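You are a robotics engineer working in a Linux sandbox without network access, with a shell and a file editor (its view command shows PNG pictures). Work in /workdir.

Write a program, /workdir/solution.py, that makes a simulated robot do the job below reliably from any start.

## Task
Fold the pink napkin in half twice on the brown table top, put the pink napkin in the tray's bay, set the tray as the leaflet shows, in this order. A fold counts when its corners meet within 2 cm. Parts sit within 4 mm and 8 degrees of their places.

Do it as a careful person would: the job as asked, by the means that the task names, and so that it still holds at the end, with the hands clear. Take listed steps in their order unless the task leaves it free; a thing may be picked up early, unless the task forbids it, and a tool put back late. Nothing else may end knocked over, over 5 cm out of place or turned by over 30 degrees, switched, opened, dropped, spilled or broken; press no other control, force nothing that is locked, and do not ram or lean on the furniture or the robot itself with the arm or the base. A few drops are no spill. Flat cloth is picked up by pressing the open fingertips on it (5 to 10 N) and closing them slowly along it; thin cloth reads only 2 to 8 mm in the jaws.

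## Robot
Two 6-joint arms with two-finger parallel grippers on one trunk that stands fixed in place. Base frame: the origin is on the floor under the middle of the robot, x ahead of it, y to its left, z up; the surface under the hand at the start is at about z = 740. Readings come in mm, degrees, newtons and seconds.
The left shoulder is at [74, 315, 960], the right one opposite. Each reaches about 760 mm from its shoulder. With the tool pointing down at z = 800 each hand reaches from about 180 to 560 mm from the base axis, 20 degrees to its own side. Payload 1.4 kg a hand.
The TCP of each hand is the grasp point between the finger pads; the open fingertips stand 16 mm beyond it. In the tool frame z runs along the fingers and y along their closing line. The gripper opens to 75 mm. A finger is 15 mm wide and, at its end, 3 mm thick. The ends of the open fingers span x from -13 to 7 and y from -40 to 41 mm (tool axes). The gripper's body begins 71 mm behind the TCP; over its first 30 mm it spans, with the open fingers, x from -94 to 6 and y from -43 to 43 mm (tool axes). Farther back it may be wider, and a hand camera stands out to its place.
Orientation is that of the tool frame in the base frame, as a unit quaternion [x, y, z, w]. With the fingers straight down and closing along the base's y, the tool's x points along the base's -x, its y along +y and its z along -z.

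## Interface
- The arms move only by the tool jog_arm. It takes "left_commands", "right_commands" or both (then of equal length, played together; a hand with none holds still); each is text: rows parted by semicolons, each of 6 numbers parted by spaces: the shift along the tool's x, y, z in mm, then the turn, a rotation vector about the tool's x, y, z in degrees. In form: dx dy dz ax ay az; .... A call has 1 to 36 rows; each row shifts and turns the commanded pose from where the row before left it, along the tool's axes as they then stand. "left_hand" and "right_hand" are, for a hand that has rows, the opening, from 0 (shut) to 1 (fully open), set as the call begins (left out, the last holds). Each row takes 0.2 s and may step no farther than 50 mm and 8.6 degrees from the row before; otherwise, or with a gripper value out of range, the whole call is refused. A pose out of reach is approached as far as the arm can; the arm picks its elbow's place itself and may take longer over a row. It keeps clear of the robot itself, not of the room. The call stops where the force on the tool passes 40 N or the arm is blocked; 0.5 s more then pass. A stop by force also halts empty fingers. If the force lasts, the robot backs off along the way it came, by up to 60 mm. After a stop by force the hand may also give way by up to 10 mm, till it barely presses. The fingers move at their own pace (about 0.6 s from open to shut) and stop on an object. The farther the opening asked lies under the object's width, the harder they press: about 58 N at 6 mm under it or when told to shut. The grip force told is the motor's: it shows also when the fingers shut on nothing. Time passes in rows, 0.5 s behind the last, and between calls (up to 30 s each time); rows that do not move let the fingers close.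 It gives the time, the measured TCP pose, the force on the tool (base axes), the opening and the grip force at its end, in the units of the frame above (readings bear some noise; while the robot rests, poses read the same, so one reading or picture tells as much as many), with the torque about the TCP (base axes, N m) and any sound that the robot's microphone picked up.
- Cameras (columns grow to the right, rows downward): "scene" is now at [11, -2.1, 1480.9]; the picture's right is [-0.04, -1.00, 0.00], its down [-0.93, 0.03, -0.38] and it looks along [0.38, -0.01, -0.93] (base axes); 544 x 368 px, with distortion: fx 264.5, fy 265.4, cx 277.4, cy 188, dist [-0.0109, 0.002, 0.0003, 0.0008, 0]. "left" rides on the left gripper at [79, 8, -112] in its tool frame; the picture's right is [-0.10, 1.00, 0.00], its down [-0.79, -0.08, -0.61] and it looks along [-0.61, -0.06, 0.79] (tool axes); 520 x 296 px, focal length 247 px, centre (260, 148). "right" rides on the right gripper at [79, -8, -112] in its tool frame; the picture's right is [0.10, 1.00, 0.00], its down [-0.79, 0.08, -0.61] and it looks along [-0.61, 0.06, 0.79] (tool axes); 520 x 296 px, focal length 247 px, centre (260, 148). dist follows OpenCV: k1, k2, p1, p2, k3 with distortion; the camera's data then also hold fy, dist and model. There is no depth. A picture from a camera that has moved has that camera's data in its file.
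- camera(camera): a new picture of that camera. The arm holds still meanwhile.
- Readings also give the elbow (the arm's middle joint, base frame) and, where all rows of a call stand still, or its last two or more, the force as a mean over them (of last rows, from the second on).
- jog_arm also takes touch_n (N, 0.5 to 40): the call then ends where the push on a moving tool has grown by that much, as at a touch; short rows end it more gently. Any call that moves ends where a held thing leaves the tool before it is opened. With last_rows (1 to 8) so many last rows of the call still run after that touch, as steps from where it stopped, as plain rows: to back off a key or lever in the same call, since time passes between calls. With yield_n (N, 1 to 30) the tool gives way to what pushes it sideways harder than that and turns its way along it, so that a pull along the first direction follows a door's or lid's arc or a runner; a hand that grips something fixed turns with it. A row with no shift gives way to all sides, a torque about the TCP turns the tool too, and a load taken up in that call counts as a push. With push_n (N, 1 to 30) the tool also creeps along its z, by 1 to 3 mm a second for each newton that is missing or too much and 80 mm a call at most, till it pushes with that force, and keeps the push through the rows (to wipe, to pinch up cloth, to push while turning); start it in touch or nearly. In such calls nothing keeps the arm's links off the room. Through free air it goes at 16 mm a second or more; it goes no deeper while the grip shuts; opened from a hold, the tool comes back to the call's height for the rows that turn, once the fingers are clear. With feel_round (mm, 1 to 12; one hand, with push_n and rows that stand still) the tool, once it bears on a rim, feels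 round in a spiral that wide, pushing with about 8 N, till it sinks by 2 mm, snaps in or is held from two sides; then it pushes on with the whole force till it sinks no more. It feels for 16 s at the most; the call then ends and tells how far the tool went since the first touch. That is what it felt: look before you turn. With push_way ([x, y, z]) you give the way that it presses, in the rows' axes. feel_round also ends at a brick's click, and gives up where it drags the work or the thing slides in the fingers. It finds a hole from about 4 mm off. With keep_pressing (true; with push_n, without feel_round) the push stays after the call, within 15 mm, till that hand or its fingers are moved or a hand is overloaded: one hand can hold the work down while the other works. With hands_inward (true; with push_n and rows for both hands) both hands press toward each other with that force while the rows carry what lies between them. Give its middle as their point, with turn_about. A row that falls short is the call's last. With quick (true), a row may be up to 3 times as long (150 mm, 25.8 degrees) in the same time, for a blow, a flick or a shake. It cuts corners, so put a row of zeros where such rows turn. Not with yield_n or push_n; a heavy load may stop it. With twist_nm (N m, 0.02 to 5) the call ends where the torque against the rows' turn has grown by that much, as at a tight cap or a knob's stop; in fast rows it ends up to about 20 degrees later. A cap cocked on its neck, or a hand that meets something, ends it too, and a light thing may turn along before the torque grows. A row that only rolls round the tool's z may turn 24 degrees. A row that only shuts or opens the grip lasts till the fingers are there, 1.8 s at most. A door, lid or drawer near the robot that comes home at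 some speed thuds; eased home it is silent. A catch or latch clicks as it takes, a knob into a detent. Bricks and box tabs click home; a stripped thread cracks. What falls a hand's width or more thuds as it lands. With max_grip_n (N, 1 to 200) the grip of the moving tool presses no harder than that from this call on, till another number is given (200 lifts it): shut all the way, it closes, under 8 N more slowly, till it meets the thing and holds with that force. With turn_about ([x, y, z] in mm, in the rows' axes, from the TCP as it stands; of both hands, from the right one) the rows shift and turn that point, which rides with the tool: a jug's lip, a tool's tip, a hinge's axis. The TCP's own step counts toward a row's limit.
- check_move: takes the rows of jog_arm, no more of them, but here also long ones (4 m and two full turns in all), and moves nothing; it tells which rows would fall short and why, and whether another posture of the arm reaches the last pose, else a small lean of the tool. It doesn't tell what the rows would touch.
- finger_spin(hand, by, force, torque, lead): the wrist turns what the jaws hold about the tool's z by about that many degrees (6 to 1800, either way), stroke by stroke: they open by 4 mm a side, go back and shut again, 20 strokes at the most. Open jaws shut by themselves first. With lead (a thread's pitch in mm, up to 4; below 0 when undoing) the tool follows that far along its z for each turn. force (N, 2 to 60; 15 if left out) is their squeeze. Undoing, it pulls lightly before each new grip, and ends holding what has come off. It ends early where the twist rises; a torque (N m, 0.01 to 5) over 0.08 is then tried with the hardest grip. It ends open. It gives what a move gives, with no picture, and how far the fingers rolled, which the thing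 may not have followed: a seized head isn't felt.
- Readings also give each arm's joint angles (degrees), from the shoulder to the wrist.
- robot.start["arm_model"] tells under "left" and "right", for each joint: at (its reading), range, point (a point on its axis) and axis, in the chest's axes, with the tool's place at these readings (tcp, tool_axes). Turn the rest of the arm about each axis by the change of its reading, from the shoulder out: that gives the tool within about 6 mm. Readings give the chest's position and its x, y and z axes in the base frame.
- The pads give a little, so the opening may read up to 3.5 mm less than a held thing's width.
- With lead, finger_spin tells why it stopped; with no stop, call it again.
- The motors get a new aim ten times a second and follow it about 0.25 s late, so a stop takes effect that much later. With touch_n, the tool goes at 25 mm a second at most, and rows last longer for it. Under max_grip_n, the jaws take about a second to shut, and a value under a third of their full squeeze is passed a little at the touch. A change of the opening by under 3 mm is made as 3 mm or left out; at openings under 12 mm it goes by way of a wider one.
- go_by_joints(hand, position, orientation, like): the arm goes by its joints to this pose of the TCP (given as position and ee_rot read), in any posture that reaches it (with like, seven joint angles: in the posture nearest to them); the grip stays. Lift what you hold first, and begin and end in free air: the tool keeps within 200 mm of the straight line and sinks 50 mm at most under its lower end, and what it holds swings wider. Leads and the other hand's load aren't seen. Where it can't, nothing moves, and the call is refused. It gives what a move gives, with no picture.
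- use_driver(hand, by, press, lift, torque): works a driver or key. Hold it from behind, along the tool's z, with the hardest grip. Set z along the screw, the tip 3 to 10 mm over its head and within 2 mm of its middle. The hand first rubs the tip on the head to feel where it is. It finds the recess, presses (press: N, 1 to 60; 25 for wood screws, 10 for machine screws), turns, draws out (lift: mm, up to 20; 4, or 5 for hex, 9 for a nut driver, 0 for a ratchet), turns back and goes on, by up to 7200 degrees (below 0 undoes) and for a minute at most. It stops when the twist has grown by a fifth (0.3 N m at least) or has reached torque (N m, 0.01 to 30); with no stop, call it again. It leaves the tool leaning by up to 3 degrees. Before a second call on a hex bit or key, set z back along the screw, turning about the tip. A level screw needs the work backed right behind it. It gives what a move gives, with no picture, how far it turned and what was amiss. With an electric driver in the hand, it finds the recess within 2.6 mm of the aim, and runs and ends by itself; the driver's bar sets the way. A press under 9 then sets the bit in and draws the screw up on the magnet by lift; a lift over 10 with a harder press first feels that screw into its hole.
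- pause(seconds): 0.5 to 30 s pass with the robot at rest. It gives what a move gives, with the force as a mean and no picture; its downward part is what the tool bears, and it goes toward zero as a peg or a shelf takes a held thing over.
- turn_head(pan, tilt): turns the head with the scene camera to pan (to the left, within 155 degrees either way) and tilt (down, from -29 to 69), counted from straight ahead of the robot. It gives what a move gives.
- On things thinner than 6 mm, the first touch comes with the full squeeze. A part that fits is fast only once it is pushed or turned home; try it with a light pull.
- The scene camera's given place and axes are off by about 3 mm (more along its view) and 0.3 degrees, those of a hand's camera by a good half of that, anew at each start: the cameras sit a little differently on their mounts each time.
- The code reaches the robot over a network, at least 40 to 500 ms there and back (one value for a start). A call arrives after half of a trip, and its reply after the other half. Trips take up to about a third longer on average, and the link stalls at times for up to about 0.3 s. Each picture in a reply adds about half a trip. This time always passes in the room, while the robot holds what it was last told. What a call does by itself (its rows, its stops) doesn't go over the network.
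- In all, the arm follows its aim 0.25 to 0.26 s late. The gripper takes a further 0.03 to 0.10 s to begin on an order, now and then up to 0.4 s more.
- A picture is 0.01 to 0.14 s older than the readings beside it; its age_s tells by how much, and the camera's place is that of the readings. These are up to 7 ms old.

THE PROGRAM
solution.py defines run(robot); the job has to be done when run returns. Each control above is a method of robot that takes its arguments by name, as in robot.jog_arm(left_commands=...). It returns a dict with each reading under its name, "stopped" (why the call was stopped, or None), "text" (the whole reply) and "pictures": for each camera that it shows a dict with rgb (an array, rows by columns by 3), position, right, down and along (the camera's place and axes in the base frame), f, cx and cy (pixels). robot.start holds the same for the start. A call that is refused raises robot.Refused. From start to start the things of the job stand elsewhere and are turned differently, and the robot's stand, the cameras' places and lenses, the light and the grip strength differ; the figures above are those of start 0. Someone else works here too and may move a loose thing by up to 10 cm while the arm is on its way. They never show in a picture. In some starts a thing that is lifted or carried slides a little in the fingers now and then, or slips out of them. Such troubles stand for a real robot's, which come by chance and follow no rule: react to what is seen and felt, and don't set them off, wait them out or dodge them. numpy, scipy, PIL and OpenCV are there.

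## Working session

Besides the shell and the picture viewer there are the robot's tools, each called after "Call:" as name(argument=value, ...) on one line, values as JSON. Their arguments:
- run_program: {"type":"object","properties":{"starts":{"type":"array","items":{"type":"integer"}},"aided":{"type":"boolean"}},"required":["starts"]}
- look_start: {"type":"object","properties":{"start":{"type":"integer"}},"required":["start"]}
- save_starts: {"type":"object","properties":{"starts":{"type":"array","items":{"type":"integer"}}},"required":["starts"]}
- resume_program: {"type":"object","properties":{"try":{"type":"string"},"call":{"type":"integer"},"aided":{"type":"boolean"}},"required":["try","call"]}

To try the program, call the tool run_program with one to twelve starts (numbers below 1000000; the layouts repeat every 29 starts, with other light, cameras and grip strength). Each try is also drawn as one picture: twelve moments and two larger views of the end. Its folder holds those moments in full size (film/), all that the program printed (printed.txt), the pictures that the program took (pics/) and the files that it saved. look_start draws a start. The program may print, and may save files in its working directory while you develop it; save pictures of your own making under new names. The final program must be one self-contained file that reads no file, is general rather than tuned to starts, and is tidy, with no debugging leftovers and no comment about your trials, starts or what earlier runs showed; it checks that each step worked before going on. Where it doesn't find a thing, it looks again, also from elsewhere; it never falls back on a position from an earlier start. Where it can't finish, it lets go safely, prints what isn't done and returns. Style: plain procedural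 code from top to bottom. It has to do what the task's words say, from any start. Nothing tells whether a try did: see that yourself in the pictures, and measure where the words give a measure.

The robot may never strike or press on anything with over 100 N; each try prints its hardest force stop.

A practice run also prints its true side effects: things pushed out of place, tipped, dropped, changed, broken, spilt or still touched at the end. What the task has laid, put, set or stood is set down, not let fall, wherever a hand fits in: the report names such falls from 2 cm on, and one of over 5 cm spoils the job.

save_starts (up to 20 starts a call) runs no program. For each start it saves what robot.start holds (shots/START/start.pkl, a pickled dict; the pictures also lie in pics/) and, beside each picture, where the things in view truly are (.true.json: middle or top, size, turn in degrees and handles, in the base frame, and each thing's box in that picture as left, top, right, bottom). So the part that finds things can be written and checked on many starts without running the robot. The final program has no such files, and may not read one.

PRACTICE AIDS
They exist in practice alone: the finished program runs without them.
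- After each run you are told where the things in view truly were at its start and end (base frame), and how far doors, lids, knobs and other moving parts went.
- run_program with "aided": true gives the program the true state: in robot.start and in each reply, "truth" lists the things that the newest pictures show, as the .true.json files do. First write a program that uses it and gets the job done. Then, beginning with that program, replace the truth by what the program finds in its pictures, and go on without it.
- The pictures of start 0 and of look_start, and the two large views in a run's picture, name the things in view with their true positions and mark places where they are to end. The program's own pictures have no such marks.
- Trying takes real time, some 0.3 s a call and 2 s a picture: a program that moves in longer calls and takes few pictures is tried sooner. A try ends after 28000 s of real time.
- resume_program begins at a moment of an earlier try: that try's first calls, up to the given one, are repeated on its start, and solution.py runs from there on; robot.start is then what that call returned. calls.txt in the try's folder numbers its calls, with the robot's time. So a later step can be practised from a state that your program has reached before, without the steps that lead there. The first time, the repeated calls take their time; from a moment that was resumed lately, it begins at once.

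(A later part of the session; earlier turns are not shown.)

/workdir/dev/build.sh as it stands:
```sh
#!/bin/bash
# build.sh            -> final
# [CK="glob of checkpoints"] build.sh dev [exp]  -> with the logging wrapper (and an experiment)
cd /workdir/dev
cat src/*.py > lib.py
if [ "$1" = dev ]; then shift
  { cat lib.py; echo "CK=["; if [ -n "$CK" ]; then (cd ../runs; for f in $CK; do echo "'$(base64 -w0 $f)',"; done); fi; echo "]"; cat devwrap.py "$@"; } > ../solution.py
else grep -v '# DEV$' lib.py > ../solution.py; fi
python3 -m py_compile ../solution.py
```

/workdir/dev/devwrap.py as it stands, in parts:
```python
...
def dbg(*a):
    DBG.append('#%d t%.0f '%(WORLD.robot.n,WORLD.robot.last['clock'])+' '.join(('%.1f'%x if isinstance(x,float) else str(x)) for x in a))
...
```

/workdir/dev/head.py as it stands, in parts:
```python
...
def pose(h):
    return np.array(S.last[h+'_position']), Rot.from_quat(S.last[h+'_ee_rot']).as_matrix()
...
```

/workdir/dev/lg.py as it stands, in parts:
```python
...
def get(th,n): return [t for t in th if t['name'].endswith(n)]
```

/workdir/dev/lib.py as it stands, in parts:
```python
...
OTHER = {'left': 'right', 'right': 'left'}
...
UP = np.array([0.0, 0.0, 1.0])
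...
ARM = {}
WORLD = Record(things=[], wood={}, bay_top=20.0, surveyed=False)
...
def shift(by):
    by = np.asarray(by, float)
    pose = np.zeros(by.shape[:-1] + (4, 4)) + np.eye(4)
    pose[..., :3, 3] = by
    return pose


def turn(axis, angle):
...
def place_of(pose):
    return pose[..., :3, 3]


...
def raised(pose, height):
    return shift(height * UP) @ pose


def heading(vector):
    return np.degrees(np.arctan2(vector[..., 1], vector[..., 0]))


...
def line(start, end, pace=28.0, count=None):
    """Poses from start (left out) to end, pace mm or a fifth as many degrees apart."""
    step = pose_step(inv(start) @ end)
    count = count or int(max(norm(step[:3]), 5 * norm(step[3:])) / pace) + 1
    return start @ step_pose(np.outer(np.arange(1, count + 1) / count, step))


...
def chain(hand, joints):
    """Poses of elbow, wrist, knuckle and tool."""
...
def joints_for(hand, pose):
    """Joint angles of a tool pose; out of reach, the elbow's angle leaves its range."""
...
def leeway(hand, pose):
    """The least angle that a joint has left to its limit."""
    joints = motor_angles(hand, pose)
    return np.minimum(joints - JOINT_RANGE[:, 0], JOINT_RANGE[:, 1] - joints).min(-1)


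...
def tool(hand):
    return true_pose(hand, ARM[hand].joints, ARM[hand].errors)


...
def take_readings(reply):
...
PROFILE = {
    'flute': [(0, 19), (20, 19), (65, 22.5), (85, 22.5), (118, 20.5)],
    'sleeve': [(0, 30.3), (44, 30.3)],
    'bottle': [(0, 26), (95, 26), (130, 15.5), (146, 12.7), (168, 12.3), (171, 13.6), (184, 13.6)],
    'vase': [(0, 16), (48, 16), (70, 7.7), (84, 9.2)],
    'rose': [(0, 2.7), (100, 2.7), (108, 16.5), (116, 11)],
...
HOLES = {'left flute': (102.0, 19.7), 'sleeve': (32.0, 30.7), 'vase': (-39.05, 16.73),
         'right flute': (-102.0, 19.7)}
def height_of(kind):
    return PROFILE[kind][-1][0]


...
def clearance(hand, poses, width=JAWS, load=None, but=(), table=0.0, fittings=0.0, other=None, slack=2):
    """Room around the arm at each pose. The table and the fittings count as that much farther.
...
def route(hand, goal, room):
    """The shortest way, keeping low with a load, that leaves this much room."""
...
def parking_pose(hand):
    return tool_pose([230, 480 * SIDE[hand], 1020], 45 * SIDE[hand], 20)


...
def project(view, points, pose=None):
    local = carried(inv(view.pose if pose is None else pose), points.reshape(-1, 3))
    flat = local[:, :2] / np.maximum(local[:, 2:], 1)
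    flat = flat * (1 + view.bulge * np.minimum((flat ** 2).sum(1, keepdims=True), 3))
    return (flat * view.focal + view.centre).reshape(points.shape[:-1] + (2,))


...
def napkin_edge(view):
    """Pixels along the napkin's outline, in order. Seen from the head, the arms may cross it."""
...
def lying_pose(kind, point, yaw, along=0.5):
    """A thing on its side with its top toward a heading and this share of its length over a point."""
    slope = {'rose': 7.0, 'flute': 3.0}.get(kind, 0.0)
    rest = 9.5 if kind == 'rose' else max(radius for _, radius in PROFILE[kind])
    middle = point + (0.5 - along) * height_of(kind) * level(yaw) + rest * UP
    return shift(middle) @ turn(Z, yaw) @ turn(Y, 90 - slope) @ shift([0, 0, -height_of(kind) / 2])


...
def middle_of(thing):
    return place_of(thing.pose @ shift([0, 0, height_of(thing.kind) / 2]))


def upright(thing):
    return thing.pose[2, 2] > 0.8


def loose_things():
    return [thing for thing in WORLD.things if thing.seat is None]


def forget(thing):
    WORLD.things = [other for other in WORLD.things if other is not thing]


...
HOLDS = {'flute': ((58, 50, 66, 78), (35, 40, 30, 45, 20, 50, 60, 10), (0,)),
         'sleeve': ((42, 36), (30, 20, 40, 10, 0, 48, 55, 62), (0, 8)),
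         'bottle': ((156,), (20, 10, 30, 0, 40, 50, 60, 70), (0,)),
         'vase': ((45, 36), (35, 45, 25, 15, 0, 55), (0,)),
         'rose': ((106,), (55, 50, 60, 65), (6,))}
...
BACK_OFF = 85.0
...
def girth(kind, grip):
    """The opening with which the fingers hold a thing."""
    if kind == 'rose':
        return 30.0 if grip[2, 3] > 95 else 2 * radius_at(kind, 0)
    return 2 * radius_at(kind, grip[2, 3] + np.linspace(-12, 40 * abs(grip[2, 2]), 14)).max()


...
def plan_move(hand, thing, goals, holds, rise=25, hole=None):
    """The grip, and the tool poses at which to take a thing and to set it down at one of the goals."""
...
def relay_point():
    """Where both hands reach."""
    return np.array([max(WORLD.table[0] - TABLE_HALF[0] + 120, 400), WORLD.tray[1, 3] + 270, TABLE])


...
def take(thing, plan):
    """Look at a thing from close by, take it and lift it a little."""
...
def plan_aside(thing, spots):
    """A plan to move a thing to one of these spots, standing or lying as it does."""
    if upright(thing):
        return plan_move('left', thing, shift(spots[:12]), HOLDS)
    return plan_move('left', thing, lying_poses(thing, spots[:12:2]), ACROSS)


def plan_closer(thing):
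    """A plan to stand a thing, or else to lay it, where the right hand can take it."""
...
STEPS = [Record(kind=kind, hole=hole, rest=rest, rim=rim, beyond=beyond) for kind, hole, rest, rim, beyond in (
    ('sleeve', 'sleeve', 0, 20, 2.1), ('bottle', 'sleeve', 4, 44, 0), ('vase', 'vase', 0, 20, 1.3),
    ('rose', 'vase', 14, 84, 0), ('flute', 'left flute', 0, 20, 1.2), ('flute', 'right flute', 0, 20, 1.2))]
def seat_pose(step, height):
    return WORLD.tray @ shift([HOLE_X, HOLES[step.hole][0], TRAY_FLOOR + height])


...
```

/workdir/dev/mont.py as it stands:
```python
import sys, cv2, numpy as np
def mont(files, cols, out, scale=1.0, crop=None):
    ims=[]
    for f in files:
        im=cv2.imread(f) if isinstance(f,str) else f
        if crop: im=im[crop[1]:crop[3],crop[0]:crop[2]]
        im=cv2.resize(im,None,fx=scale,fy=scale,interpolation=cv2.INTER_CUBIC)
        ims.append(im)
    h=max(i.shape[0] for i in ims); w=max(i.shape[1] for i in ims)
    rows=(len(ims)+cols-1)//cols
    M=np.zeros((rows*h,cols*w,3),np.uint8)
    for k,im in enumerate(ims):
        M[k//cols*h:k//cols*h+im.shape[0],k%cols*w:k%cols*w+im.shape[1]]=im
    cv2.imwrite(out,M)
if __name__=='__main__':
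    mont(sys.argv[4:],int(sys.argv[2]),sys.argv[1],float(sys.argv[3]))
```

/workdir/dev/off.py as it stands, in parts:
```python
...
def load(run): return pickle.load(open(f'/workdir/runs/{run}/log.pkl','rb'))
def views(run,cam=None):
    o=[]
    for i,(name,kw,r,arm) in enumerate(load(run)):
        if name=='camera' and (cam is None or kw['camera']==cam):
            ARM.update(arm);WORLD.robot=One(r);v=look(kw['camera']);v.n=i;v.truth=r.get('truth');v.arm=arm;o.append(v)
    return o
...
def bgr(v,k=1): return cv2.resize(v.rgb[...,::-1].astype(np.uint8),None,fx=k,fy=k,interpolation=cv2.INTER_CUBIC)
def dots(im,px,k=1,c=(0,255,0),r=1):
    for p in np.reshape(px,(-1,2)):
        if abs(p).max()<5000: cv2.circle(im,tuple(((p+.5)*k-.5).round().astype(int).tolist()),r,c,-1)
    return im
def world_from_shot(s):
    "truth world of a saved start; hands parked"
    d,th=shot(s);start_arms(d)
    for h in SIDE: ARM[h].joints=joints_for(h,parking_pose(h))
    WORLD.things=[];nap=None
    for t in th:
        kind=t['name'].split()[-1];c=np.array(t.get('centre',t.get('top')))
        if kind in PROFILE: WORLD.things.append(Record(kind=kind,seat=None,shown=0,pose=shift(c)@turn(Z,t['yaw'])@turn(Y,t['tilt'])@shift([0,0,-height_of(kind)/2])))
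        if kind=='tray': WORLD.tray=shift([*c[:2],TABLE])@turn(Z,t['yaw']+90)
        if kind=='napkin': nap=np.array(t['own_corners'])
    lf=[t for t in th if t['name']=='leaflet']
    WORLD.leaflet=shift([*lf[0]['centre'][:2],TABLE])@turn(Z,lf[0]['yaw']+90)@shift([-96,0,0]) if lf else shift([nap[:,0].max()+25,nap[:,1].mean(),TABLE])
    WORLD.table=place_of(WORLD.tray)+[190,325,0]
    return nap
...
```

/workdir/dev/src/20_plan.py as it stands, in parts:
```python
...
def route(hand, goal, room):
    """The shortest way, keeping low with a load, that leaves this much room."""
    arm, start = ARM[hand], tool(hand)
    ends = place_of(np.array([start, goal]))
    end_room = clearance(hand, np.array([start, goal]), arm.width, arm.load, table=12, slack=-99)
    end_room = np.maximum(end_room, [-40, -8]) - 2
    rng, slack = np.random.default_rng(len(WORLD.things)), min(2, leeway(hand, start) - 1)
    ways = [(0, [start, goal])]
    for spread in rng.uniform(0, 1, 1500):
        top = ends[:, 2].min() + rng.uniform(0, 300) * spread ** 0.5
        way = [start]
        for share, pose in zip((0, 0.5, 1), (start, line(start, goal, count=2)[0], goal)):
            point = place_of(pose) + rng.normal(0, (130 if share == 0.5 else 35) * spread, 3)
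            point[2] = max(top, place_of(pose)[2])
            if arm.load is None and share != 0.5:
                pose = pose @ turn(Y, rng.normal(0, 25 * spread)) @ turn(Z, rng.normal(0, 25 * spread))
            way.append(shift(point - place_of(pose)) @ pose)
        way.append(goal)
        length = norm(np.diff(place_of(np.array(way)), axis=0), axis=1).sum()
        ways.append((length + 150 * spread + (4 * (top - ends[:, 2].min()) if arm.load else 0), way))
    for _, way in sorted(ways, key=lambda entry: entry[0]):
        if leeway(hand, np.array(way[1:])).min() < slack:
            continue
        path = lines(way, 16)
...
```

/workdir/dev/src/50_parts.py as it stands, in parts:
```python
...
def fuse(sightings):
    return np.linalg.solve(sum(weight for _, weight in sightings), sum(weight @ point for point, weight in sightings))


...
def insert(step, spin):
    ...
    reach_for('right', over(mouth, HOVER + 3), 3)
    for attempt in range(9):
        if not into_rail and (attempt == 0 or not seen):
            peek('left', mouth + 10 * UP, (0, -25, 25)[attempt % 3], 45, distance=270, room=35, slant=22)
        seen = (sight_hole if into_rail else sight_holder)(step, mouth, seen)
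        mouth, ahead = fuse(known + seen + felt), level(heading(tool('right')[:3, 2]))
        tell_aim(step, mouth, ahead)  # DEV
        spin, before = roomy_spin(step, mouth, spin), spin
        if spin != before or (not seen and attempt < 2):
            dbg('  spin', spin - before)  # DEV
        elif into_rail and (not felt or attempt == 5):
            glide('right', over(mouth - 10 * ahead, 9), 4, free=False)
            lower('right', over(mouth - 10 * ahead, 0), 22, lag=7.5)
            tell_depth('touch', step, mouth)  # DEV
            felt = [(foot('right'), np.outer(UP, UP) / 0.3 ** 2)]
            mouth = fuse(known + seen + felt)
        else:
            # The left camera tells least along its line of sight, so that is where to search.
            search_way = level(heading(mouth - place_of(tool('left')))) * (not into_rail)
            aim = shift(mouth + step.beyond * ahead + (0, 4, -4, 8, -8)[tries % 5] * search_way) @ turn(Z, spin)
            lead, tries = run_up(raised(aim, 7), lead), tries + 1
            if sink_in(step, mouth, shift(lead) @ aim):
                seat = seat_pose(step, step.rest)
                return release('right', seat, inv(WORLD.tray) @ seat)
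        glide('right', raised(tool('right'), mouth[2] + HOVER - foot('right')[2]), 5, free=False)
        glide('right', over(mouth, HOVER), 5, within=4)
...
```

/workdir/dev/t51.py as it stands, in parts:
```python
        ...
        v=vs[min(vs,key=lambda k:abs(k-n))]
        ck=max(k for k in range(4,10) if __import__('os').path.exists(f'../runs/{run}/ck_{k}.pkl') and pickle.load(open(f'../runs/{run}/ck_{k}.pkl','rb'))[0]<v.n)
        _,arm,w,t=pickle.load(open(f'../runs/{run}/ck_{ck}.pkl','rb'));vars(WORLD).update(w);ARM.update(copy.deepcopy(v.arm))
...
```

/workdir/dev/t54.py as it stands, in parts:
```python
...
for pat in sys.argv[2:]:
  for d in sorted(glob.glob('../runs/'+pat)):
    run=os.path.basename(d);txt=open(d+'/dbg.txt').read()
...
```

View /tmp/m.png

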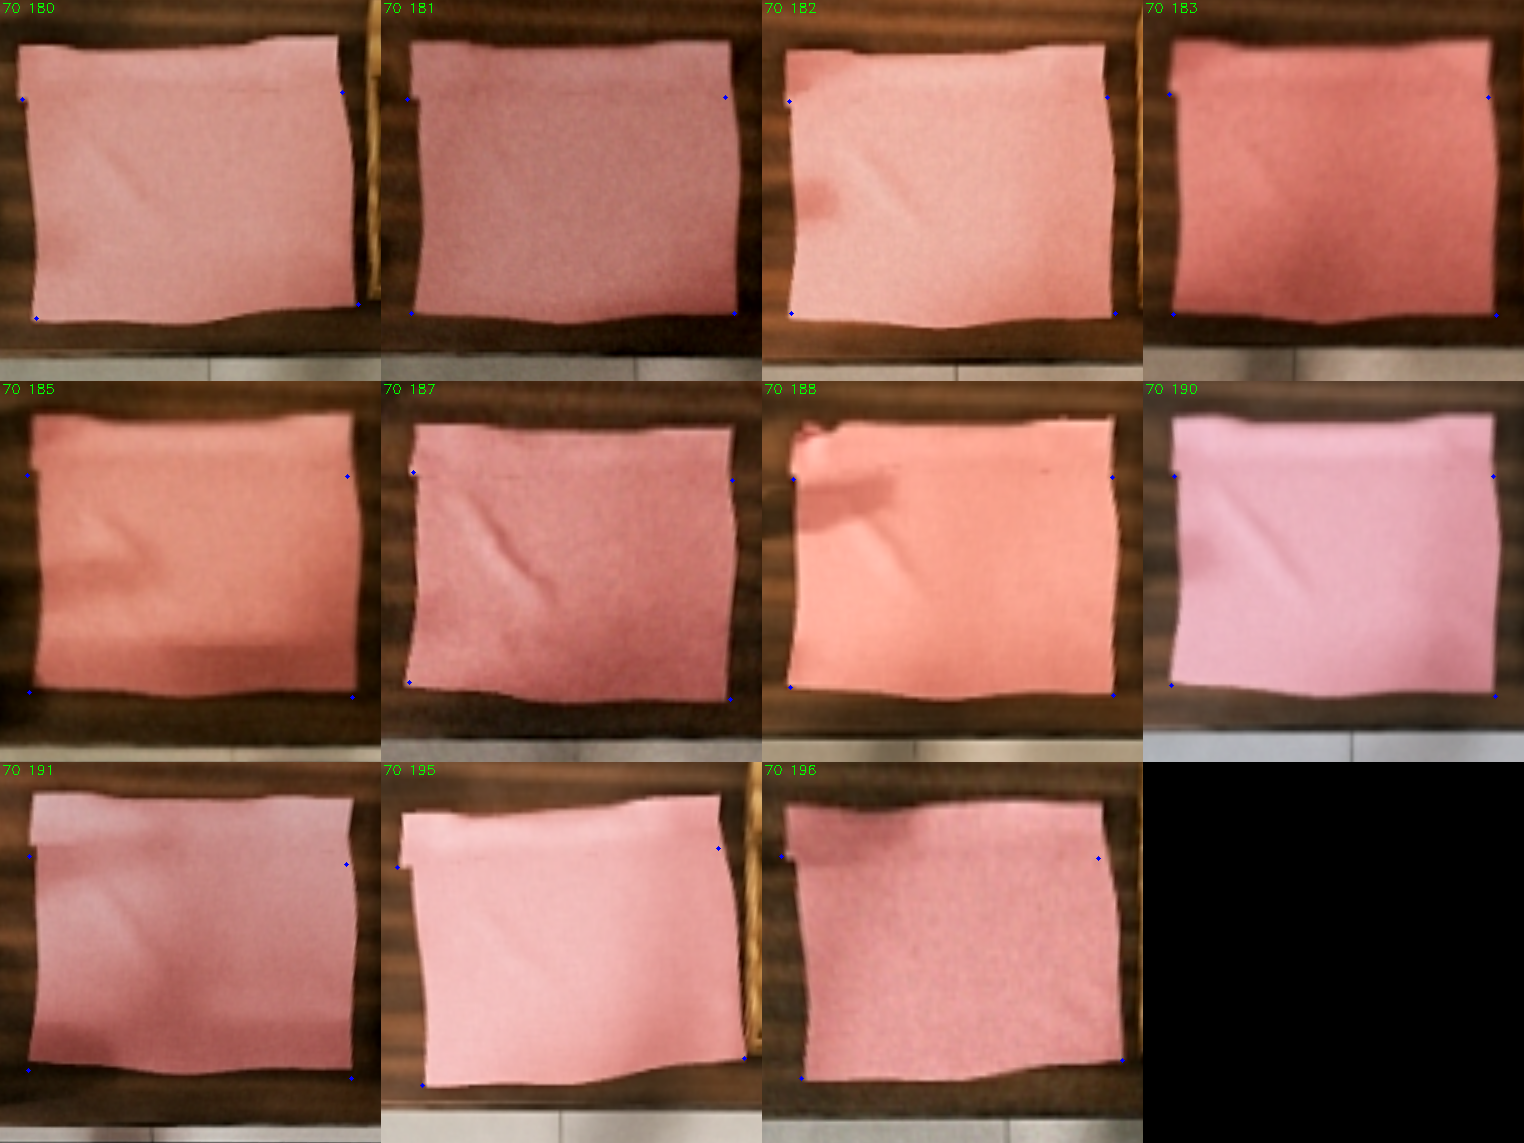

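```bash
cd /workdir/runs; for s in 181 195 183; do echo "== $s"; sed -n '/CHECKPOINT 1/,/CHECKPOINT 4/p' 070_start$s/dbg.txt | cut -c1-200 | head -48; done
```

```text
== 181
#138 t356 CHECKPOINT 1
#138 t356 NAP1 c0 [513 268 741] c3 [-214   -4    0] c1 [   2 -318    1] c2-c1 [-216   -9   -1] top 16.0 [16.2, 16.0]
#144 t370 line [460.2  96.9   0.2] 320.6 depth 271.9
#144 t370 lay [380.  112.6   0.2] [0 0] 30 220.0
#148 t386 still 230 0.2
#155 t404 pinched c0 [500 268 741] c3 [-177   -4    0] c1 [   2 -319    1] c2-c1 [-184   -8   -1] top 27.0 [2.0, 2.2]
#156 t410 hang c0 [614 288 779] c3 [-18  -8  -5] c1 [   8 -318   -3] c2-c1 [-32 -12  -6] top 189.0 [2.0, 2.2]
#157 t418 laid c0 [523 283 742] c3 [ 1 -5 -1] c1 [   4 -316    0] c2-c1 [ -1 -12   0] top 21.0 [2.0, 2.2]
#159 t423 CHECKPOINT 2
#159 t423 NAP2 c0 [523 283 742] c3 [ 0 -5 -1] c1 [   4 -316    0] c2-c1 [ -1 -12   0] top 15.0 [16.0, 16.2]
#164 t438 strip [371.  -47.5   0. ] corner [158.8  -0.3] [158.6   0.4   0. ] 323.5 c [152 330 156  14 155   2 152 325]
#168 t448 still 98 0.3
#170 t454   slide [-1.1  0.5 -2. ] [-0.7  2.2  0.5]
#172 t457 crease c0 [522 283 742] c3 [ 2 -6 -1] c1 [   4 -317    0] c2-c1 [ -4 -12   0] top 25.0 [1.8, 16.2]
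#183 t486 corner c0 [521 279 742] c3 [ 2 -7 -1] c1 [   0 -303   29] c2-c1 [-6 -8  5] top 36.0 [1.8, 2.0]
#186 t498 end [173.7 184.6   0. ] guess [153.8 200.5] c [145 195 139 122 133 116 147 188] holds [-136.1   30.5] [-30.2  30.4]
#187 t502 landed c0 [516 152 742] x [ 0 12  5  1] y [  0 -54 -59  -7] z [ 0 34 42 -1] MAX 72.6 top 44.0 [2.0, 2.0]
#187 t502 tips -3,-50,13 -103,-71,25 miss 4,-1,3 -2,0,3
#189 t507 alone c0 [516 154 742] x [ 0 14  7  1] y [  0 -55 -60  -8] z [ 0 35 42 -1] MAX 73.6 top 44.0 [14.0, 2.0]
#192 t511 CHECKPOINT 3
#192 t511 NAP3 c0 [516 154 742] x [ 0 20 24  1] y [  0 -18 -22  -8] z [ 0 -1 -1 -1] MAX 32.6 top 40.0 [14.0, 24.0]
#198 t524 quarter [452.8 -12.7 740. ] 169.0 155.6
#207 t544 still 120 0.4
#211 t555   slide [-1.9  1.1 -1.2] [-1.7 -1.   1. ]
#213 t563   again 2.8
#216 t568   slide [-5.  -2.4 -5.5] [-0.9 -1.1  1. ]
#217 t569   slide [ 0.2 -0.5  0. ] [ 0.5 -1.3  1.7]
#219 t578 scooped c0 [516 154 742] x [ 0 22 25  1] y [  0 -20 -24  -8] z [ 0 -1 -1 -1] MAX 34.7 top 38.0 [0.0, 2.5]
#223 t590 there c0 [ 478 -100  750] x [ 0 29 32  1] y [  0 -30 -32  -9] z [ 0 -1 -1 -1] MAX 45.3 top 38.0 [0.0, 2.5]
#225 t597 CHECKPOINT 4
#792 t1725 CHECKPOINT 10
#792 t1725 NAP10 c0 [ 479 -101  750] x [ 0 29 31  1] y [  0 -31 -34  -9] z [ 0 -1 -1 -1] MAX 46.0 top 32.0 [53.0, 54.0]
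== 195
#66 t188 CHECKPOINT 1
#66 t188 NAP1 c0 [546 154 741] c3 [-218  -25    0] c1 [  19 -321    1] c2-c1 [-210  -26   -1] top 17.0 [16.2, 15.8]
#72 t202 line [502.4 -23.9   5.6] 319.5 depth 269.6
#72 t202 lay [418.   -8.1   5.6] [0 0] 30 220.0
#78 t219 still 209 0.2
#85 t237 pinched c0 [525 152 741] c3 [-177  -22    0] c1 [  30 -320    1] c2-c1 [-178  -24   -1] top 24.0 [2.2, 2.0]
#86 t243 hang c0 [630 184 775] c3 [-15  -6  -2] c1 [  38 -316    3] c2-c1 [-29 -11  -8] top 187.0 [2.2, 2.0]
#87 t251 laid c0 [546 176 742] c3 [ 1 -4 -1] c1 [  33 -315    0] c2-c1 [ -1 -10   1] top 22.0 [2.2, 2.0]
#89 t256 CHECKPOINT 2
#89 t256 NAP2 c0 [546 176 742] c3 [ 1 -4 -1] c1 [  33 -315    0] c2-c1 [ -1 -10   1] top 15.0 [16.2, 15.8]
#94 t269 strip [ 424.7 -165.9    5.8] corner [157.9  -0.3] [156.5  -1.8   0. ] 322.4 c [155 327 156  11 154   1 156 323]
#99 t280 still 135 0.1
#101 t285   slide [-0.9  2.7 -2.2] [-1.7  2.4  0.9]
#102 t286   slide [-0.7  2.2 -0.1] [ 0.4 -2.7  0.6]
#104 t290 crease c0 [545 176 742] c3 [ 2 -4 -1] c1 [  35 -316    0] c2-c1 [ -3 -10   0] top 25.0 [2.0, 15.8]
#113 t315 corner c0 [542 171 742] c3 [ 2 -5 -1] c1 [  33 -302   32] c2-c1 [-5 -7  3] top 37.0 [2.0, 2.0]
#114 t318 SHORT ['left hand out of reach, approached as far as the arm can: row 8 (row 8: the arm would meet the other arm; short by 5.0 mm and 0.0 degrees)']
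#114 t318 REFUSED go_by_joints it found no way there; nothing moved
#114 t318 SHORT ['left hand out of reach, approached as far as the arm can: row 8 (row 8: the arm would meet the other arm; short by 5.0 mm and 0.0 degrees)']
#114 t318 REFUSED go_by_joints it found no way there; nothing moved
#116 t325 end [154.1 304.1   0. ] guess [152.9 261.3] c [144 299 138 219 131 215 145 288] holds [-133.6   28. ] [-29.9  28.6]
#117 t327 SHORT ['right hand out of reach, approached as far as the arm can: row 3 (row 3: the arm is stretched; short by 6.0 mm and 0.0 degrees)']
#118 t328 SHORT ['right hand out of reach, approached as far as the arm can: row 3 (row 3: the arm is stretched; short by 6.0 mm and 0.0 degrees)']
#119 t329 landed c0 [537 152 742] x [ 0  5 -1  3] y [  0 -59 -64 -15] z [ 0 58 64 -1] MAX 90.5 top 66.0 [1.8, 2.0]
#119 t329 tips -17,-58,32 -105,-76,46 miss 12,-7,24 -2,-22,22
#121 t334 alone c0 [537 152 742] x [0 8 2 3] y [  0 -55 -61 -15] z [ 0 67 72 -1] MAX 94.4 top 74.0 [13.9, 2.0]
#124 t338 CHECKPOINT 3
#124 t338 NAP3 c0 [537 152 742] x [ 0  6 21  3] y [  0 -11 -24 -15] z [ 0 29 28 -1] MAX 42.4 top 32.0 [13.9, 23.9]
#130 t351 quarter [481.1 -20.9 740. ] 175.5 161.0
#133 t363 still 114 0.1
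#137 t373   slide [-0.6  1.4 -0.2] [-1.2 -0.8  0.7]
#139 t382 scooped c0 [537 151 741] x [ 0  2 18  2] y [  0  20 -11 -14] z [0 0 0 0] MAX 34.9 top 26.0 [0.0, 5.0]
#143 t396 there c0 [ 543 -246  750] x [ 0  2 14 -1] y [  0  20 -11  -1] z [ 0 -1 -1 -1] MAX 33.2 top 45.0 [0.0, 4.9]
#145 t402 CHECKPOINT 4
#640 t1360 CHECKPOINT 10
#640 t1360 NAP10 c0 [ 238 -410    8] c3 [  85 -200   -7] c1 [-25  25  -7] c2-c1 [ -1 -53   2] top -696.0 [53.6, 53.3]
== 183
#95 t227 CHECKPOINT 1
#95 t227 NAP1 c0 [511  67 741] c3 [-220   -4    0] c1 [  -3 -319    1] c2-c1 [-218   -8   -1] top 16.0 [16.2, 16.4]
#101 t241 line [ 455.7 -100.5    0.2] 318.8 depth 270.2
#101 t241 lay [379.9 -84.7   0.2] [0 0] 30 220.0
#108 t258 still 178 0.3
#115 t274 pinched c0 [491  66 742] c3 [-179   -4   -1] c1 [   6 -320    0] c2-c1 [-184   -7   -1] top 27.0 [2.3, 2.3]
#116 t279 hang c0 [604  82 776] c3 [-4 -6 -6] c1 [  16 -316   -3] c2-c1 [-31 -11  -4] top 186.0 [2.3, 2.3]
#117 t287 laid c0 [525  80 746] c3 [ 0 -3 -5] c1 [  -1 -318   -4] c2-c1 [-1 -8  1] top 22.0 [2.3, 2.3]
#119 t291 CHECKPOINT 2
#119 t291 NAP2 c0 [525  80 746] c3 [ 0 -3 -5] c1 [  -1 -318   -4] c2-c1 [-1 -8  1] top 15.0 [16.4, 16.4]
#124 t305 strip [ 372.4 -243.2    0. ] corner [158.2  -1.2] [154.7   2.2   0. ] 322.3 c [152 323 151   5 150  -2 152 320]
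#130 t317 still 135 0.3
#132 t322   slide [ 2.8  1.7 -3.4] [-1.9  3.2  1.2]
#133 t323   slide [ 0.2  0.4 -1.9] [-1.4  1.5  0.3]
#135 t326 MISHAP the fingers have missed the napkin
#143 t340 strip [ 386.3 -246.8    2.5] corner [145.9  -3.1] [144.8  -3.3   0. ] 322.2 c [151 321 142   3 139  -5 152 317]
#147 t350 still 135 0.2
#149 t355   slide [ 3.4  1.  -3.2] [-1.4  2.3  1.3]
#150 t356   slide [ 0.   1.3 -2.2] [-2.4  2.3  0.4]
#151 t357   slide [0.6 0.3 0. ] [-0.2 -1.5  1.2]
#153 t360 MISHAP the fingers have missed the napkin
#160 t375 survey lost bo 0.47/0.48 sl 0.71/0.70 va 0.61/0.61 fl 0.72/0.71 fl 0.43/0.45 ro 0.36/0.36
#198 t460 7 bl 69/0 1 | bo 62/32 4 | sl 63/31 7 | va 70/38 5 | fl 88/27 1 | fl 72/36 !!9 | ro_ 52/37 3
#199 t460 strip [ 400.2 -248.1    4.5] corner [143.4  -2.2] [141.2  -3.9   0. ] 319.4 c [147 320 138   4 135  -4 148 316]
#203 t499 still 142 0.2
#205 t503   slide [ 5.4  0.6 -5.9] [-0.2  1.5  0.5]
#206 t504   slide [ 0.8 -0.2 -1.3] [-0.7 -0.2  0.3]
#208 t507 MISHAP the fingers have missed the napkin
#216 t523 strip [ 401.2 -247.5    6. ] corner [147.6  -4. ] [145.5  -5.1   0. ] 317.4 c [153 319 141   1 139  -6 153 315]
#216 t523 MISHAP the left hand finds no way
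#218 t527 survey lost bo 0.50/0.49 sl 0.71/0.71 va 0.61/0.61 fl 0.72/0.72 fl 0.47/0.46 ro 0.35/0.35
#256 t614 7 bl 69/0 1 | bo 62/33 4 | sl 63/31 7 | va 70/38 5 | fl 88/23 1 | fl 72/36 8 | ro_ 51/39 3
#257 t614 strip [ 401.2 -247.4    6. ] corner [147.2  -4. ] [145.5  -5.1   0. ] 317.4 c [153 319 141   1 139  -6 153 315]
#257 t614 MISHAP the left hand finds no way
#260 t647 strip [ 401.2 -247.5    6. ] corner [147.6  -3.3] [145.5  -1.8   0. ] 317.3 c [153 319 141   1 139  -6 153 315]
#260 t647 MISHAP the left hand finds no way
#262 t651 survey lost bo 0.47/0.48 sl 0.72/0.72 va 0.61/0.61 fl 0.73/0.72 fl 0.47/0.45 ro 0.36/0.37
#300 t737 7 bl 69/0 1 | bo 62/32 4 | sl 64/31 7 | va 70/41 5 | fl 87/24 1 | fl 71/37 !!9 | ro_ 52/39 2
#301 t737 strip [ 401.2 -247.8    6.1] corner [147.6  -3.8] [145.2  -5.    0. ] 317.6 c [153 319 141   1 139  -6 154 315]
#301 t737 MISHAP the left hand finds no way
#304 t771 strip [ 401.2 -247.5    6.1] corner [147.6  -4. ] [145.5  -5.1   0. ] 317.3 c [153 319 141   1 139  -6 153 315]
#304 t771 MISHAP the left hand finds no way
```

```bash
cd /workdir/dev; cat > t55.py <<'E'
from off import *
import glob,re,os
# the right camera's picture at the end of fold 2
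ims=[]
for pat in sys.argv[1:]:
  for d in sorted(glob.glob('../runs/'+pat)):
    run=os.path.basename(d);txt=open(d+'/dbg.txt').read()
    m=re.findall(r'#(\d+) t\d+ end ',txt)
    if not m: continue
    n=int(m[-1]);vs=[v for v in views(run,'right') if v.n==n]
    if not vs: continue
    v=vs[0];ARM.update(v.arm);c=np.array([t for t in v.truth if t['name'].endswith('napkin')][0]['own_corners'])
    WORLD.table=np.array([600,0,740.])
    im=bgr(v,1);dots(im,napkin_edge(v),1,(0,255,0),0);dots(im,project(v,c),1,(255,0,0),2)
    cv2.putText(im,run[1:3]+' '+run[9:],(2,12),0,.45,(0,255,0),1);ims.append(im)
mont(ims,3,'/tmp/m.png')
E
python3 t55.py '070*'
```

```text
(no output)
```

View /tmp/m.png

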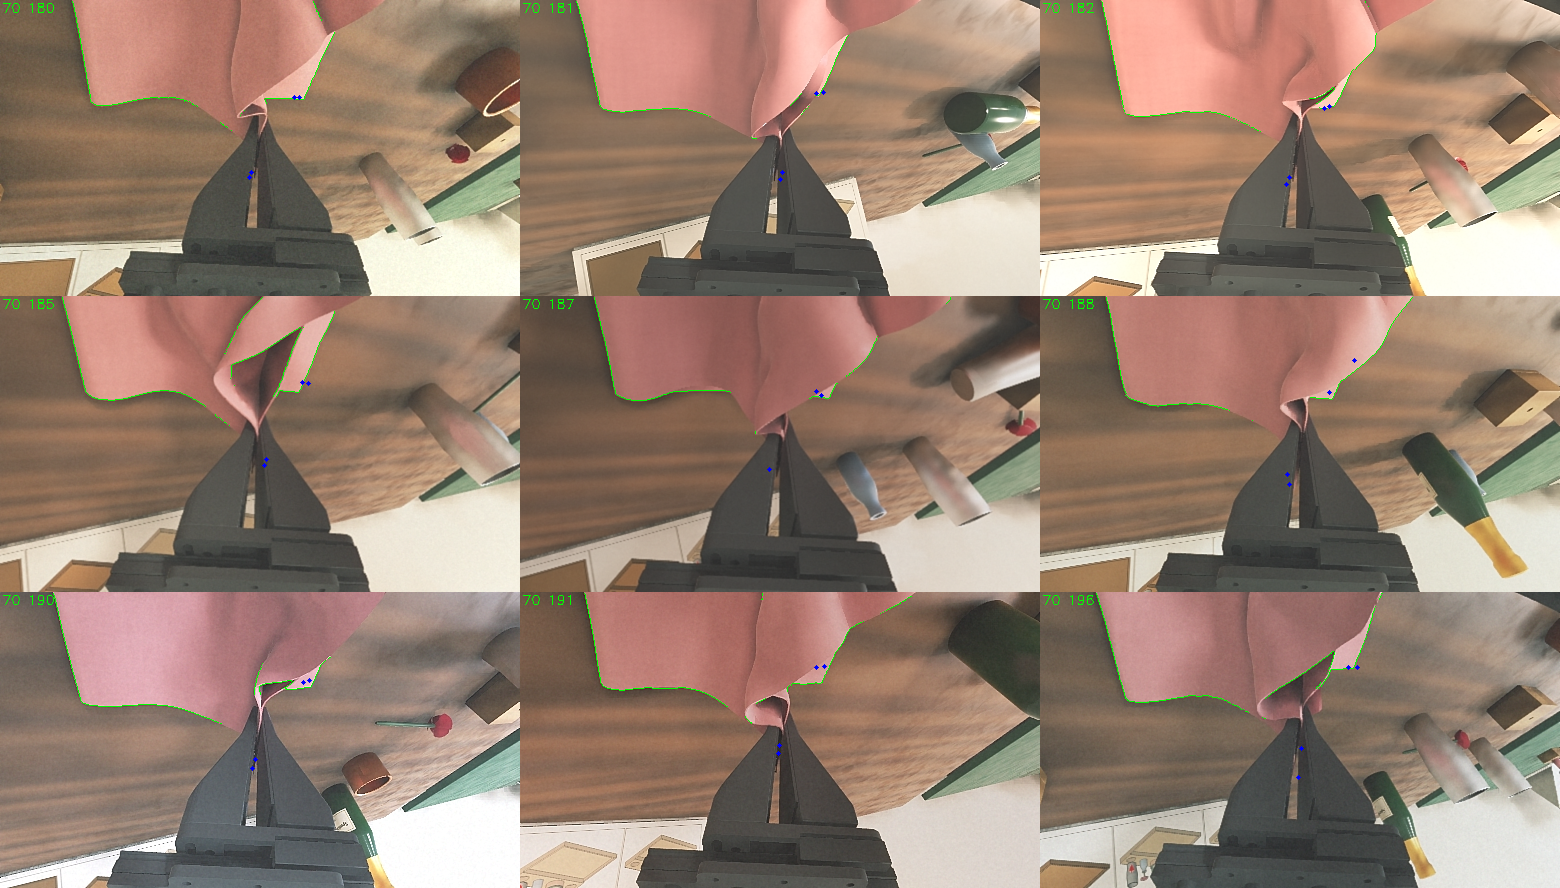

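```bash
cd /workdir/runs; for s in 197 180 190 191 196; do echo "== $s"; grep -B3 -m3 "finds no way" 070_start$s/dbg.txt | cut -c1-170; done; cat ../dev/t44.py
```

```text
== 197
#46 t134 cal right 7 [-0.1 -1.5  2.6  1.8  0.3  3.3 15.4 -1.8 -2.5 -2.5  0.4 -4.4] miss 0.41
#46 t134 CHECKPOINT 0
#49 t141 plan left vase h43 p15 w56 251,105 to 423,428 room 9
#49 t141 MISHAP the left hand finds no way
#52 t150 plan left vase h43 p15 w56 251,105 to 423,428 room 9
#52 t150 MISHAP the left hand finds no way
#54 t158 survey lost bo 0.56/0.57 sl 0.70/0.71 va 0.55/0.55 fl 0.76/0.77 fl 0.76/0.76 ro 0.57/0.57
#86 t257 7 bl 77/0 3 | bo 58/36 3 | sl 55/43 1 | va 67/55 0 | fl 89/43 2 | fl 87/39 1 | ro_ 63/47 1
#87 t257 plan left vase h43 p15 w56 253,105 to 424,428 room 10
#87 t257 MISHAP the left hand finds no way
== 180
#479 t1013   lags [ 0.4 -0.2  1.2  3.6  5.8]
#484 t1020 left rose 0.75 0,-1,0 true -4,0,0 t83
#487 t1026 plan right rose h106 p55 w54 367,52 to 604,-311 room 17
#487 t1026 MISHAP the right hand finds no way
#490 t1031 plan right rose h106 p55 w54 367,52 to 604,-311 room 17
#490 t1031 MISHAP the right hand finds no way
#492 t1037 survey lost fl 0.68/0.69 fl 0.75/0.75 ro 0.56/0.55
#512 t1085 7 bl 75/0 !!11 | fl 82/60 5 | fl 80/72 4 | ro_ 71/57 2
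#513 t1085 plan right rose h106 p55 w54 364,53 to 604,-311 room 17
#513 t1085 MISHAP the right hand finds no way
== 190
#485 t967   lags [-1.7  0.6  2.9]
#490 t973 left rose 0.70 4,-2,0 true -7,0,0 t83
#493 t980 plan right rose h106 p55 w54 378,-2 to 608,-363 room 17
#493 t980 MISHAP the right hand finds no way
#496 t985 plan right rose h106 p55 w54 378,-2 to 608,-363 room 17
#496 t985 MISHAP the right hand finds no way
#498 t991 survey lost fl 0.76/0.76 fl 0.77/0.77 ro 0.50/0.50
#518 t1034 7 bl 70/0 !!12 | fl 91/51 1 | fl 84/50 2 | ro_ 63/56 6
#519 t1034 plan right rose h106 p55 w54 372,-1 to 608,-363 room 16
#519 t1034 MISHAP the right hand finds no way
== 191
#46 t122 cal right 7 [-0.1 -1.4  2.2 -1.4 -0.5 -1.4 13.2 -0.2 -0.8 -4.  -0.2  1.3] miss 0.37
#46 t122 CHECKPOINT 0
#49 t129 plan left rose h67 p83 w29 264,83 to 364,356 room 9
#49 t129 MISHAP the left hand finds no way
#52 t139 plan left rose h67 p83 w29 264,83 to 364,356 room 9
#52 t139 MISHAP the left hand finds no way
== 196
#52 t133 confirm 0.81 [ 3.9 -3.8  0.4]
#60 t144   lags [-0.8 -0.1  0.7  1.8  4.2]
#62 t148 gripped 4.4 of 5.4
#64 t151 MISHAP the left hand finds no way
from off import *
n,arm,w,t=pickle.load(open('../runs/069_start146/ck_7.pkl','rb'));ARM.update(arm);vars(WORLD).update(w)
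for th in WORLD.things: print(th.kind,place_of(th.pose),middle_of(th),heading(th.pose[:3,2]) if not upright(th) else '')
print({k:(v.get('centre'),v.get('yaw'),v.get('tilt')) for k,v in t.items() if k in('rose','block')},WORLD.table)
for h in SIDE: ARM[h].joints=joints_for(h,parking_pose(h))
rose=[t for t in WORLD.things if t.kind=='rose'][0]
for drop in (0,1):
  if drop: WORLD.things=[t for t in WORLD.things if t.kind!='flute']
  for hold in product((80,62,30),(83,-83,98,-68,68,-98,113,-53,53,-113,125,-40,40,-125),(9,)):
    grip=grip_pose(*hold)
    tools,rating,room=best_poses('left',rose,rose.pose[None],grip,18,[25])
    al=(rose.pose@SPINS@grip); al=al[(al[:,2,2]<-.2)&(abs(al[:,2,1])<.35)]
    if len(al): print(drop,hold,len(al),'leeway',[round(leeway('left',e).max()) for e in (al,raised(al,25),al@shift([0,0,-85]))],'room',room.max(initial=-99).round())
print(plan_closer(rose))
```

```bash
cd /workdir/dev; cat > st.py <<'E'
from off import *
import glob
def state(run,n):
    "world as of call n: last checkpoint's fittings, loose things from the truth"
    log=load(run);cks=[pickle.load(open(f,'rb')) for f in glob.glob(f'../runs/{run}/ck_*.pkl')]
    m,arm,w,t=max([c for c in cks if c[0]<=n],key=lambda c:c[0]);vars(WORLD).update(w)
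    calls=[e for e in log if e[3] is not None];ARM.update(copy.deepcopy(calls[n][3]))
    r=calls[n][2];take_readings(r) if 'left_position' in r else None
    seen={}
    for e in calls[:n+1]:
        tr=e[2].get('truth') or []
        for k in set(x['name'].split()[-1] for x in tr):
            o=[x for x in tr if x['name'].split()[-1]==k]
            if k!='flute' or len(o)==2: seen[k]=o
    seated=[x for x in WORLD.things if x.seat is not None];things=list(seated)
    for k,o in seen.items():
        for x in o:
            if k in PROFILE:
                c=np.array(x.get('centre',x.get('top')))
                if any(s.kind==k and norm(middle_of(s)-c)<25 for s in seated): continue
                if any(a.load and a.load.kind==k and norm(c-place_of(tool(h)))<90 for h,a in ARM.items()): continue
                things.append(Record(kind=k,seat=None,shown=0,pose=shift(c)@turn(Z,x['yaw'])@turn(Y,x['tilt'])@shift([0,0,-height_of(k)/2])))
    WORLD.things=things
    return seen
def thing(k): return [t for t in WORLD.things if t.kind==k][0]
E
cat > t56.py <<'E'
from st import *
def report(hand,goal):
    a=ARM[hand];t0=time.time()
    print(' joints',joints_for(hand,goal),'from',a.joints,'leeway',leeway(hand,goal).round(1),'room',clearance(hand,np.array([tool(hand),goal]),a.width,a.load,table=12,slack=-99).round())
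    for room in (25,15,8): print('  ',room,route(hand,goal,room) is not None,round(time.time()-t0,1))
state('070_start197',49);t=thing('vase')
p=plan_move('left',t,shift([[423,428,740.]]),HOLDS);show=lambda p:print(p.hand,place_of(p.take),np.degrees(np.arccos(-p.grip[2,2])),heading(p.take[:3,2]),p.room)
show(p);report('left',p.take@shift([0,0,-BACK_OFF]))
for run,n in (('070_start180',487),('070_start190',493)):
    state(run,n);t=thing('rose');s=STEPS[3]
    p=plan_move('right',t,seat_pose(s,s.rest)[None],HOLDS,s.rim-s.rest+40);show(p);report('right',p.take@shift([0,0,-BACK_OFF]))
state('070_start191',49);t=thing('rose')
p=plan_aside(t,np.array([[364,356,740.]]));show(p);report('left',p.take@shift([0,0,-BACK_OFF]))
E
./build.sh; python3 t56.py
```

```text
left [252.4 107.2 785. ] 0.0 -126.0 11.479615656543153
 joints [ 53.9   7.9 122.   50.1  90.  -72.1] from [-45.2 -12.7 106.7  68.5  90.9   1.2] leeway 36.5 room [64. 14.]
   25 True 1.8
   15 True 3.0
   8 True 3.8Sorry: IndentationError: expected an indented block after 'if' statement on line 1982 (solution.py, line 1983)Traceback (most recent call last):
  File "/workdir/dev/t56.py", line 11, in <module>
    p=plan_move('right',t,seat_pose(s,s.rest)[None],HOLDS,s.rim-s.rest+40);show(p);report('right',p.take@shift([0,0,-BACK_OFF]))
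                                                                           ~~~~^^^
  File "/workdir/dev/t56.py", line 7, in <lambda>
    p=plan_move('left',t,shift([[423,428,740.]]),HOLDS);show=lambda p:print(p.hand,place_of(p.take),np.degrees(np.arccos(-p.grip[2,2])),heading(p.take[:3,2]),p.room)
                                                                            ^^^^^^
AttributeError: 'NoneType' object has no attribute 'hand'
```

```bash
cd /workdir/dev; cat > t56.py <<'E'
from st import *
def report(hand,goal):
    a=ARM[hand];t0=time.time()
    print(' joints',joints_for(hand,goal),'from',a.joints,'leeway',leeway(hand,goal).round(1),'room',clearance(hand,np.array([tool(hand),goal]),a.width,a.load,table=12,slack=-99).round(),'other',place_of(tool(OTHER[hand])))
    for room in (25,15,8): print('  ',room,route(hand,goal,room) is not None,round(time.time()-t0,1))
show=lambda p:print(p.hand,place_of(p.take),np.degrees(np.arccos(-p.grip[2,2])),heading(p.take[:3,2]),p.room)
def ck(run,k):
    n,arm,w,t=pickle.load(open(f'../runs/{run}/ck_{k}.pkl','rb'));vars(WORLD).update(w)
state('070_start197',49);ck('070_start197',0);t=thing('vase')
p=plan_move('left',t,shift([[423,428,740.]]),HOLDS)
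show(p);report('left',p.take@shift([0,0,-BACK_OFF]))
for run,n in (('070_start180',487),('070_start190',493)):
    seen=state(run,n);t=thing('rose');s=STEPS[3];print(seen['rose'],[(x.kind,place_of(x.pose).round()) for x in WORLD.things])
    t.pose=lying_pose('rose',middle_of(t)*[1,1,0]+740*UP,heading(t.pose[:3,2]))
    p=plan_move('right',t,seat_pose(s,s.rest)[None],HOLDS,s.rim-s.rest+40)
    if p: show(p);report('right',p.take@shift([0,0,-BACK_OFF]))
state('070_start191',49);ck('070_start191',0);t=thing('rose')
p=plan_aside(t,np.array([[364,356,740.]]));show(p);report('left',p.take@shift([0,0,-BACK_OFF]))
E
python3 t56.py
```

```text
left [251.2 105.4 781.6] 15.000000000000018 -149.10506468994186 9.5448071329807
 joints [  40.7    8.5  121.6   54.9   75.5 -110. ] from [-45.2 -12.7 106.7  68.5  90.9   1.2] leeway 8.3 room [64. 10.] other [ 231.9 -481.2 1020.5]
   25 False 0.9
   15 False 1.6
   8 False 2.2
[{'name': 'silk rose', 'centre': [402.0, 28.0, 749.0], 'size': [34.0, 34.0, 116.0], 'yaw': -118.0, 'tilt': 83, 'foot_top_z': [720.0, 778.0]}] [('sleeve', array([ 604., -240.,  748.])), ('bottle', array([ 604., -240.,  752.])), ('vase', array([ 604., -311.,  748.])), ('flute', array([682., 405., 740.])), ('flute', array([606., 280., 740.])), ('block', array([510., 435., 740.])), ('rose', array([429.,  79., 742.]))]
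[{'name': 'silk rose', 'centre': [407.0, -23.0, 749.0], 'size': [34.0, 34.0, 116.0], 'yaw': -123.0, 'tilt': 83, 'foot_top_z': [720.0, 778.0]}] [('sleeve', array([ 609., -292.,  748.])), ('bottle', array([ 609., -292.,  752.])), ('vase', array([ 609., -363.,  748.])), ('flute', array([453., 302., 740.])), ('flute', array([395., 472., 740.])), ('block', array([510., 385., 740.])), ('rose', array([438.,  25., 742.]))]
left [264.  83. 759.] 83.00000000000001 -2.6229809472228327 9.988502911842993
 joints [  54.9   10.7  125.5   43.8   90.  -107.1] from [-47.2 -11.7 104.9  67.3  88.6  -0.6] leeway 13.0 room [66. 11.] other [ 229.8 -480.7 1019.7]
   25 False 1.0
   15 False 1.9
   8 False 3.0
```

```bash
cd /workdir/dev; cp -r src src_070; python3 - <<'E'
import re
p='src/20_plan.py';s=open(p).read()
s=s.replace("""    ways = [(0, [start, goal])]
    for spread in rng.uniform(0, 1, 1500):
        top = ends[:, 2].min() + rng.uniform(0, 300) * spread ** 0.5
        way = [start]
        for share, pose in zip((0, 0.5, 1), (start, line(start, goal, count=2)[0], goal)):
            point = place_of(pose) + rng.normal(0, (130 if share == 0.5 else 35) * spread, 3)
""","""    ways = [(0, [start, goal])]
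    # Half way there, as the crow flies or as the joints go: the wrist may have to turn the long way round.
    middles = line(start, goal, count=2)[0], chain(hand, (joints_for(hand, start) + joints_for(hand, goal)) / 2)[-1]
    for spread in rng.uniform(0, 1, 1500):
        top = ends[:, 2].min() + rng.uniform(0, 300) * spread ** 0.5
        way = [start]
        for share, pose in zip((0, 0.5, 1), (start, middles[rng.integers(2)], goal)):
            point = place_of(pose) + rng.normal(0, (130 if share == 0.5 else 35) * spread, 3)
""")
open(p,'w').write(s)
p='src/50_parts.py';s=open(p).read()
s=s.replace("""        if spin != before or (not seen and attempt < 2):
            dbg('  spin', spin - before)  # DEV
        elif into_rail and (not felt or attempt == 5):
""","""        ready = spin == before and (seen or attempt > 1)
        if ready and into_rail and (not felt or attempt == 5):
""").replace("""            mouth = fuse(known + seen + felt)
        else:
""","""            mouth = fuse(known + seen + felt)
        elif ready:
""")
open(p,'w').write(s)
E
./build.sh; python3 t56.py | grep -v silk
```

```text
left [251.2 105.4 781.6] 15.000000000000018 -149.10506468994186 9.5448071329807
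 joints [  40.7    8.5  121.6   54.9   75.5 -110. ] from [-45.2 -12.7 106.7  68.5  90.9   1.2] leeway 8.3 room [64. 10.] other [ 231.9 -481.2 1020.5]
   25 True 0.7
   15 True 0.9
   8 True 1.1
left [264.  83. 759.] 83.00000000000001 -2.6229809472228327 9.988502911842993
 joints [  54.9   10.7  125.5   43.8   90.  -107.1] from [-47.2 -11.7 104.9  67.3  88.6  -0.6] leeway 13.0 room [66. 11.] other [ 229.8 -480.7 1019.7]
   25 True 0.3
   15 True 0.7
   8 True 0.9
```

```bash
cd /workdir/dev; nproc; cat > t57.py <<'E'
from off import *
from multiprocessing import Pool
L.dbg=lambda *a:None
def put(hand,pose,width=75,load=None):
    ARM[hand].joints=joints_for(hand,pose);ARM[hand].width=width;ARM[hand].load=load
def way(hand,goal): return any(route(hand,goal,r) for r in (25,15,8))
def check(t,p,tag,rise=16):
    o=[];h=p.hand
    if not way(h,p.take@shift([0,0,-BACK_OFF])): o.append('to')
    things=WORLD.things;forget(t)
    put(h,raised(p.take,18),girth(t.kind,p.grip),Record(kind=t.kind,pose=inv(p.grip),thing=t))
    if not way(h,raised(p.goal,rise)@p.grip): o.append('carry')
    old=t.pose;t.pose=p.goal;WORLD.things=things
    put(h,p.goal@p.grip@shift([0,0,-BACK_OFF]),girth(t.kind,p.grip)+10)
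    if not any(route(h,parking_pose(h),r) for r in (25,15,8,0,-8)): o.append('park')
    put(h,parking_pose(h))
    return [f'{tag} {h} {t.kind} {place_of(p.take)[:2].round()} {o}'] if o else []
def job(s):
    nap=world_from_shot(s);WORLD.bay_top=36;WORLD.surveyed=True;out=[];n=0
    for step in STEPS:
        for k in range(5):
            t=min([t for t in loose_things() if t.kind==step.kind],key=lambda t:t.pose[1,3])
            if t.pose[1,3]<relay_point()[1]+120 and upright(t)!=(step.kind=='rose'):
                p=plan_move('right',t,seat_pose(step,step.rest)[None],HOLDS,step.rim-step.rest+40,HOLES[step.hole][1] if step.kind in step.hole else None)
                if p and p.room>7:
                    out+=check(t,p,'set',step.rim-step.rest+20);t.seat=np.eye(4);n+=1;break
            p=plan_closer(t)
            if not p: out.append('noplan '+t.kind);t.seat=np.eye(4);t.pose=seat_pose(step,step.rest);break
            out+=check(t,p,'closer');n+=1
        else: out.append('loop '+t.kind);t.seat=np.eye(4);t.pose=seat_pose(step,step.rest)
    return s,n,out
with Pool(int(sys.argv[1])) as P:
    for r in P.imap(job,range(29)): print(*r,flush=True)
E
OMP_NUM_THREADS=1 OPENBLAS_NUM_THREADS=1 timeout 570 python3 t57.py $(nproc)
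```

```text
2
0 12 []
1 10 ['noplan sleeve']
2 12 ["closer left rose [475. 421.] ['carry']"]
3 12 []
4 10 ['noplan rose']
5 12 []
6 12 []
7 12 []
8 12 []
9 12 []
10 12 []
11 12 []
12 12 []
13 12 []
14 12 []
15 12 []
16 12 []
17 12 []
18 12 []
19 10 ['noplan rose']
20 12 []
21 12 []
22 12 []
23 12 []
24 12 []
25 12 []
26 12 []
27 12 []
28 12 []
```

```bash
cd /workdir/dev; cat > t58.py <<'E'
from off import *
L.dbg=lambda *a:None
nap=world_from_shot(2);WORLD.bay_top=36;WORLD.surveyed=True
for step in STEPS[:3]:
    t=[t for t in loose_things() if t.kind==step.kind][0];t.seat=np.eye(4);t.pose=seat_pose(step,step.rest)
t=[t for t in loose_things() if t.kind=='rose'][0];p=plan_closer(t);h=p.hand;forget(t)
a=ARM[h];a.joints=joints_for(h,raised(p.take,18));a.width=5;a.load=Record(kind='rose',pose=inv(p.grip))
g=raised(p.goal,16)@p.grip
print(a.joints,joints_for(h,g),place_of(g),clearance(h,np.array([tool(h),g]),5,a.load,table=12,slack=-99),[(x.kind,place_of(x.pose)[:2].round()) for x in WORLD.things])
for r in (25,15,8,0): print(r,route(h,g,r) is not None)
E
python3 t58.py
```

```text
[ -10.7   43.8   92.4   43.8   90.  -109.7] [53.2 70.5 41.2 68.3 90.  23.2] [332.9 -93.  773.3] [-19.3  27.8] [('flute', array([422., 195.])), ('sleeve', array([ 552., -343.])), ('vase', array([ 552., -414.])), ('flute', array([482., 460.])), ('bottle', array([ 552., -343.])), ('block', array([460., 335.]))]
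25 False
15 False
8 False
0 True
```

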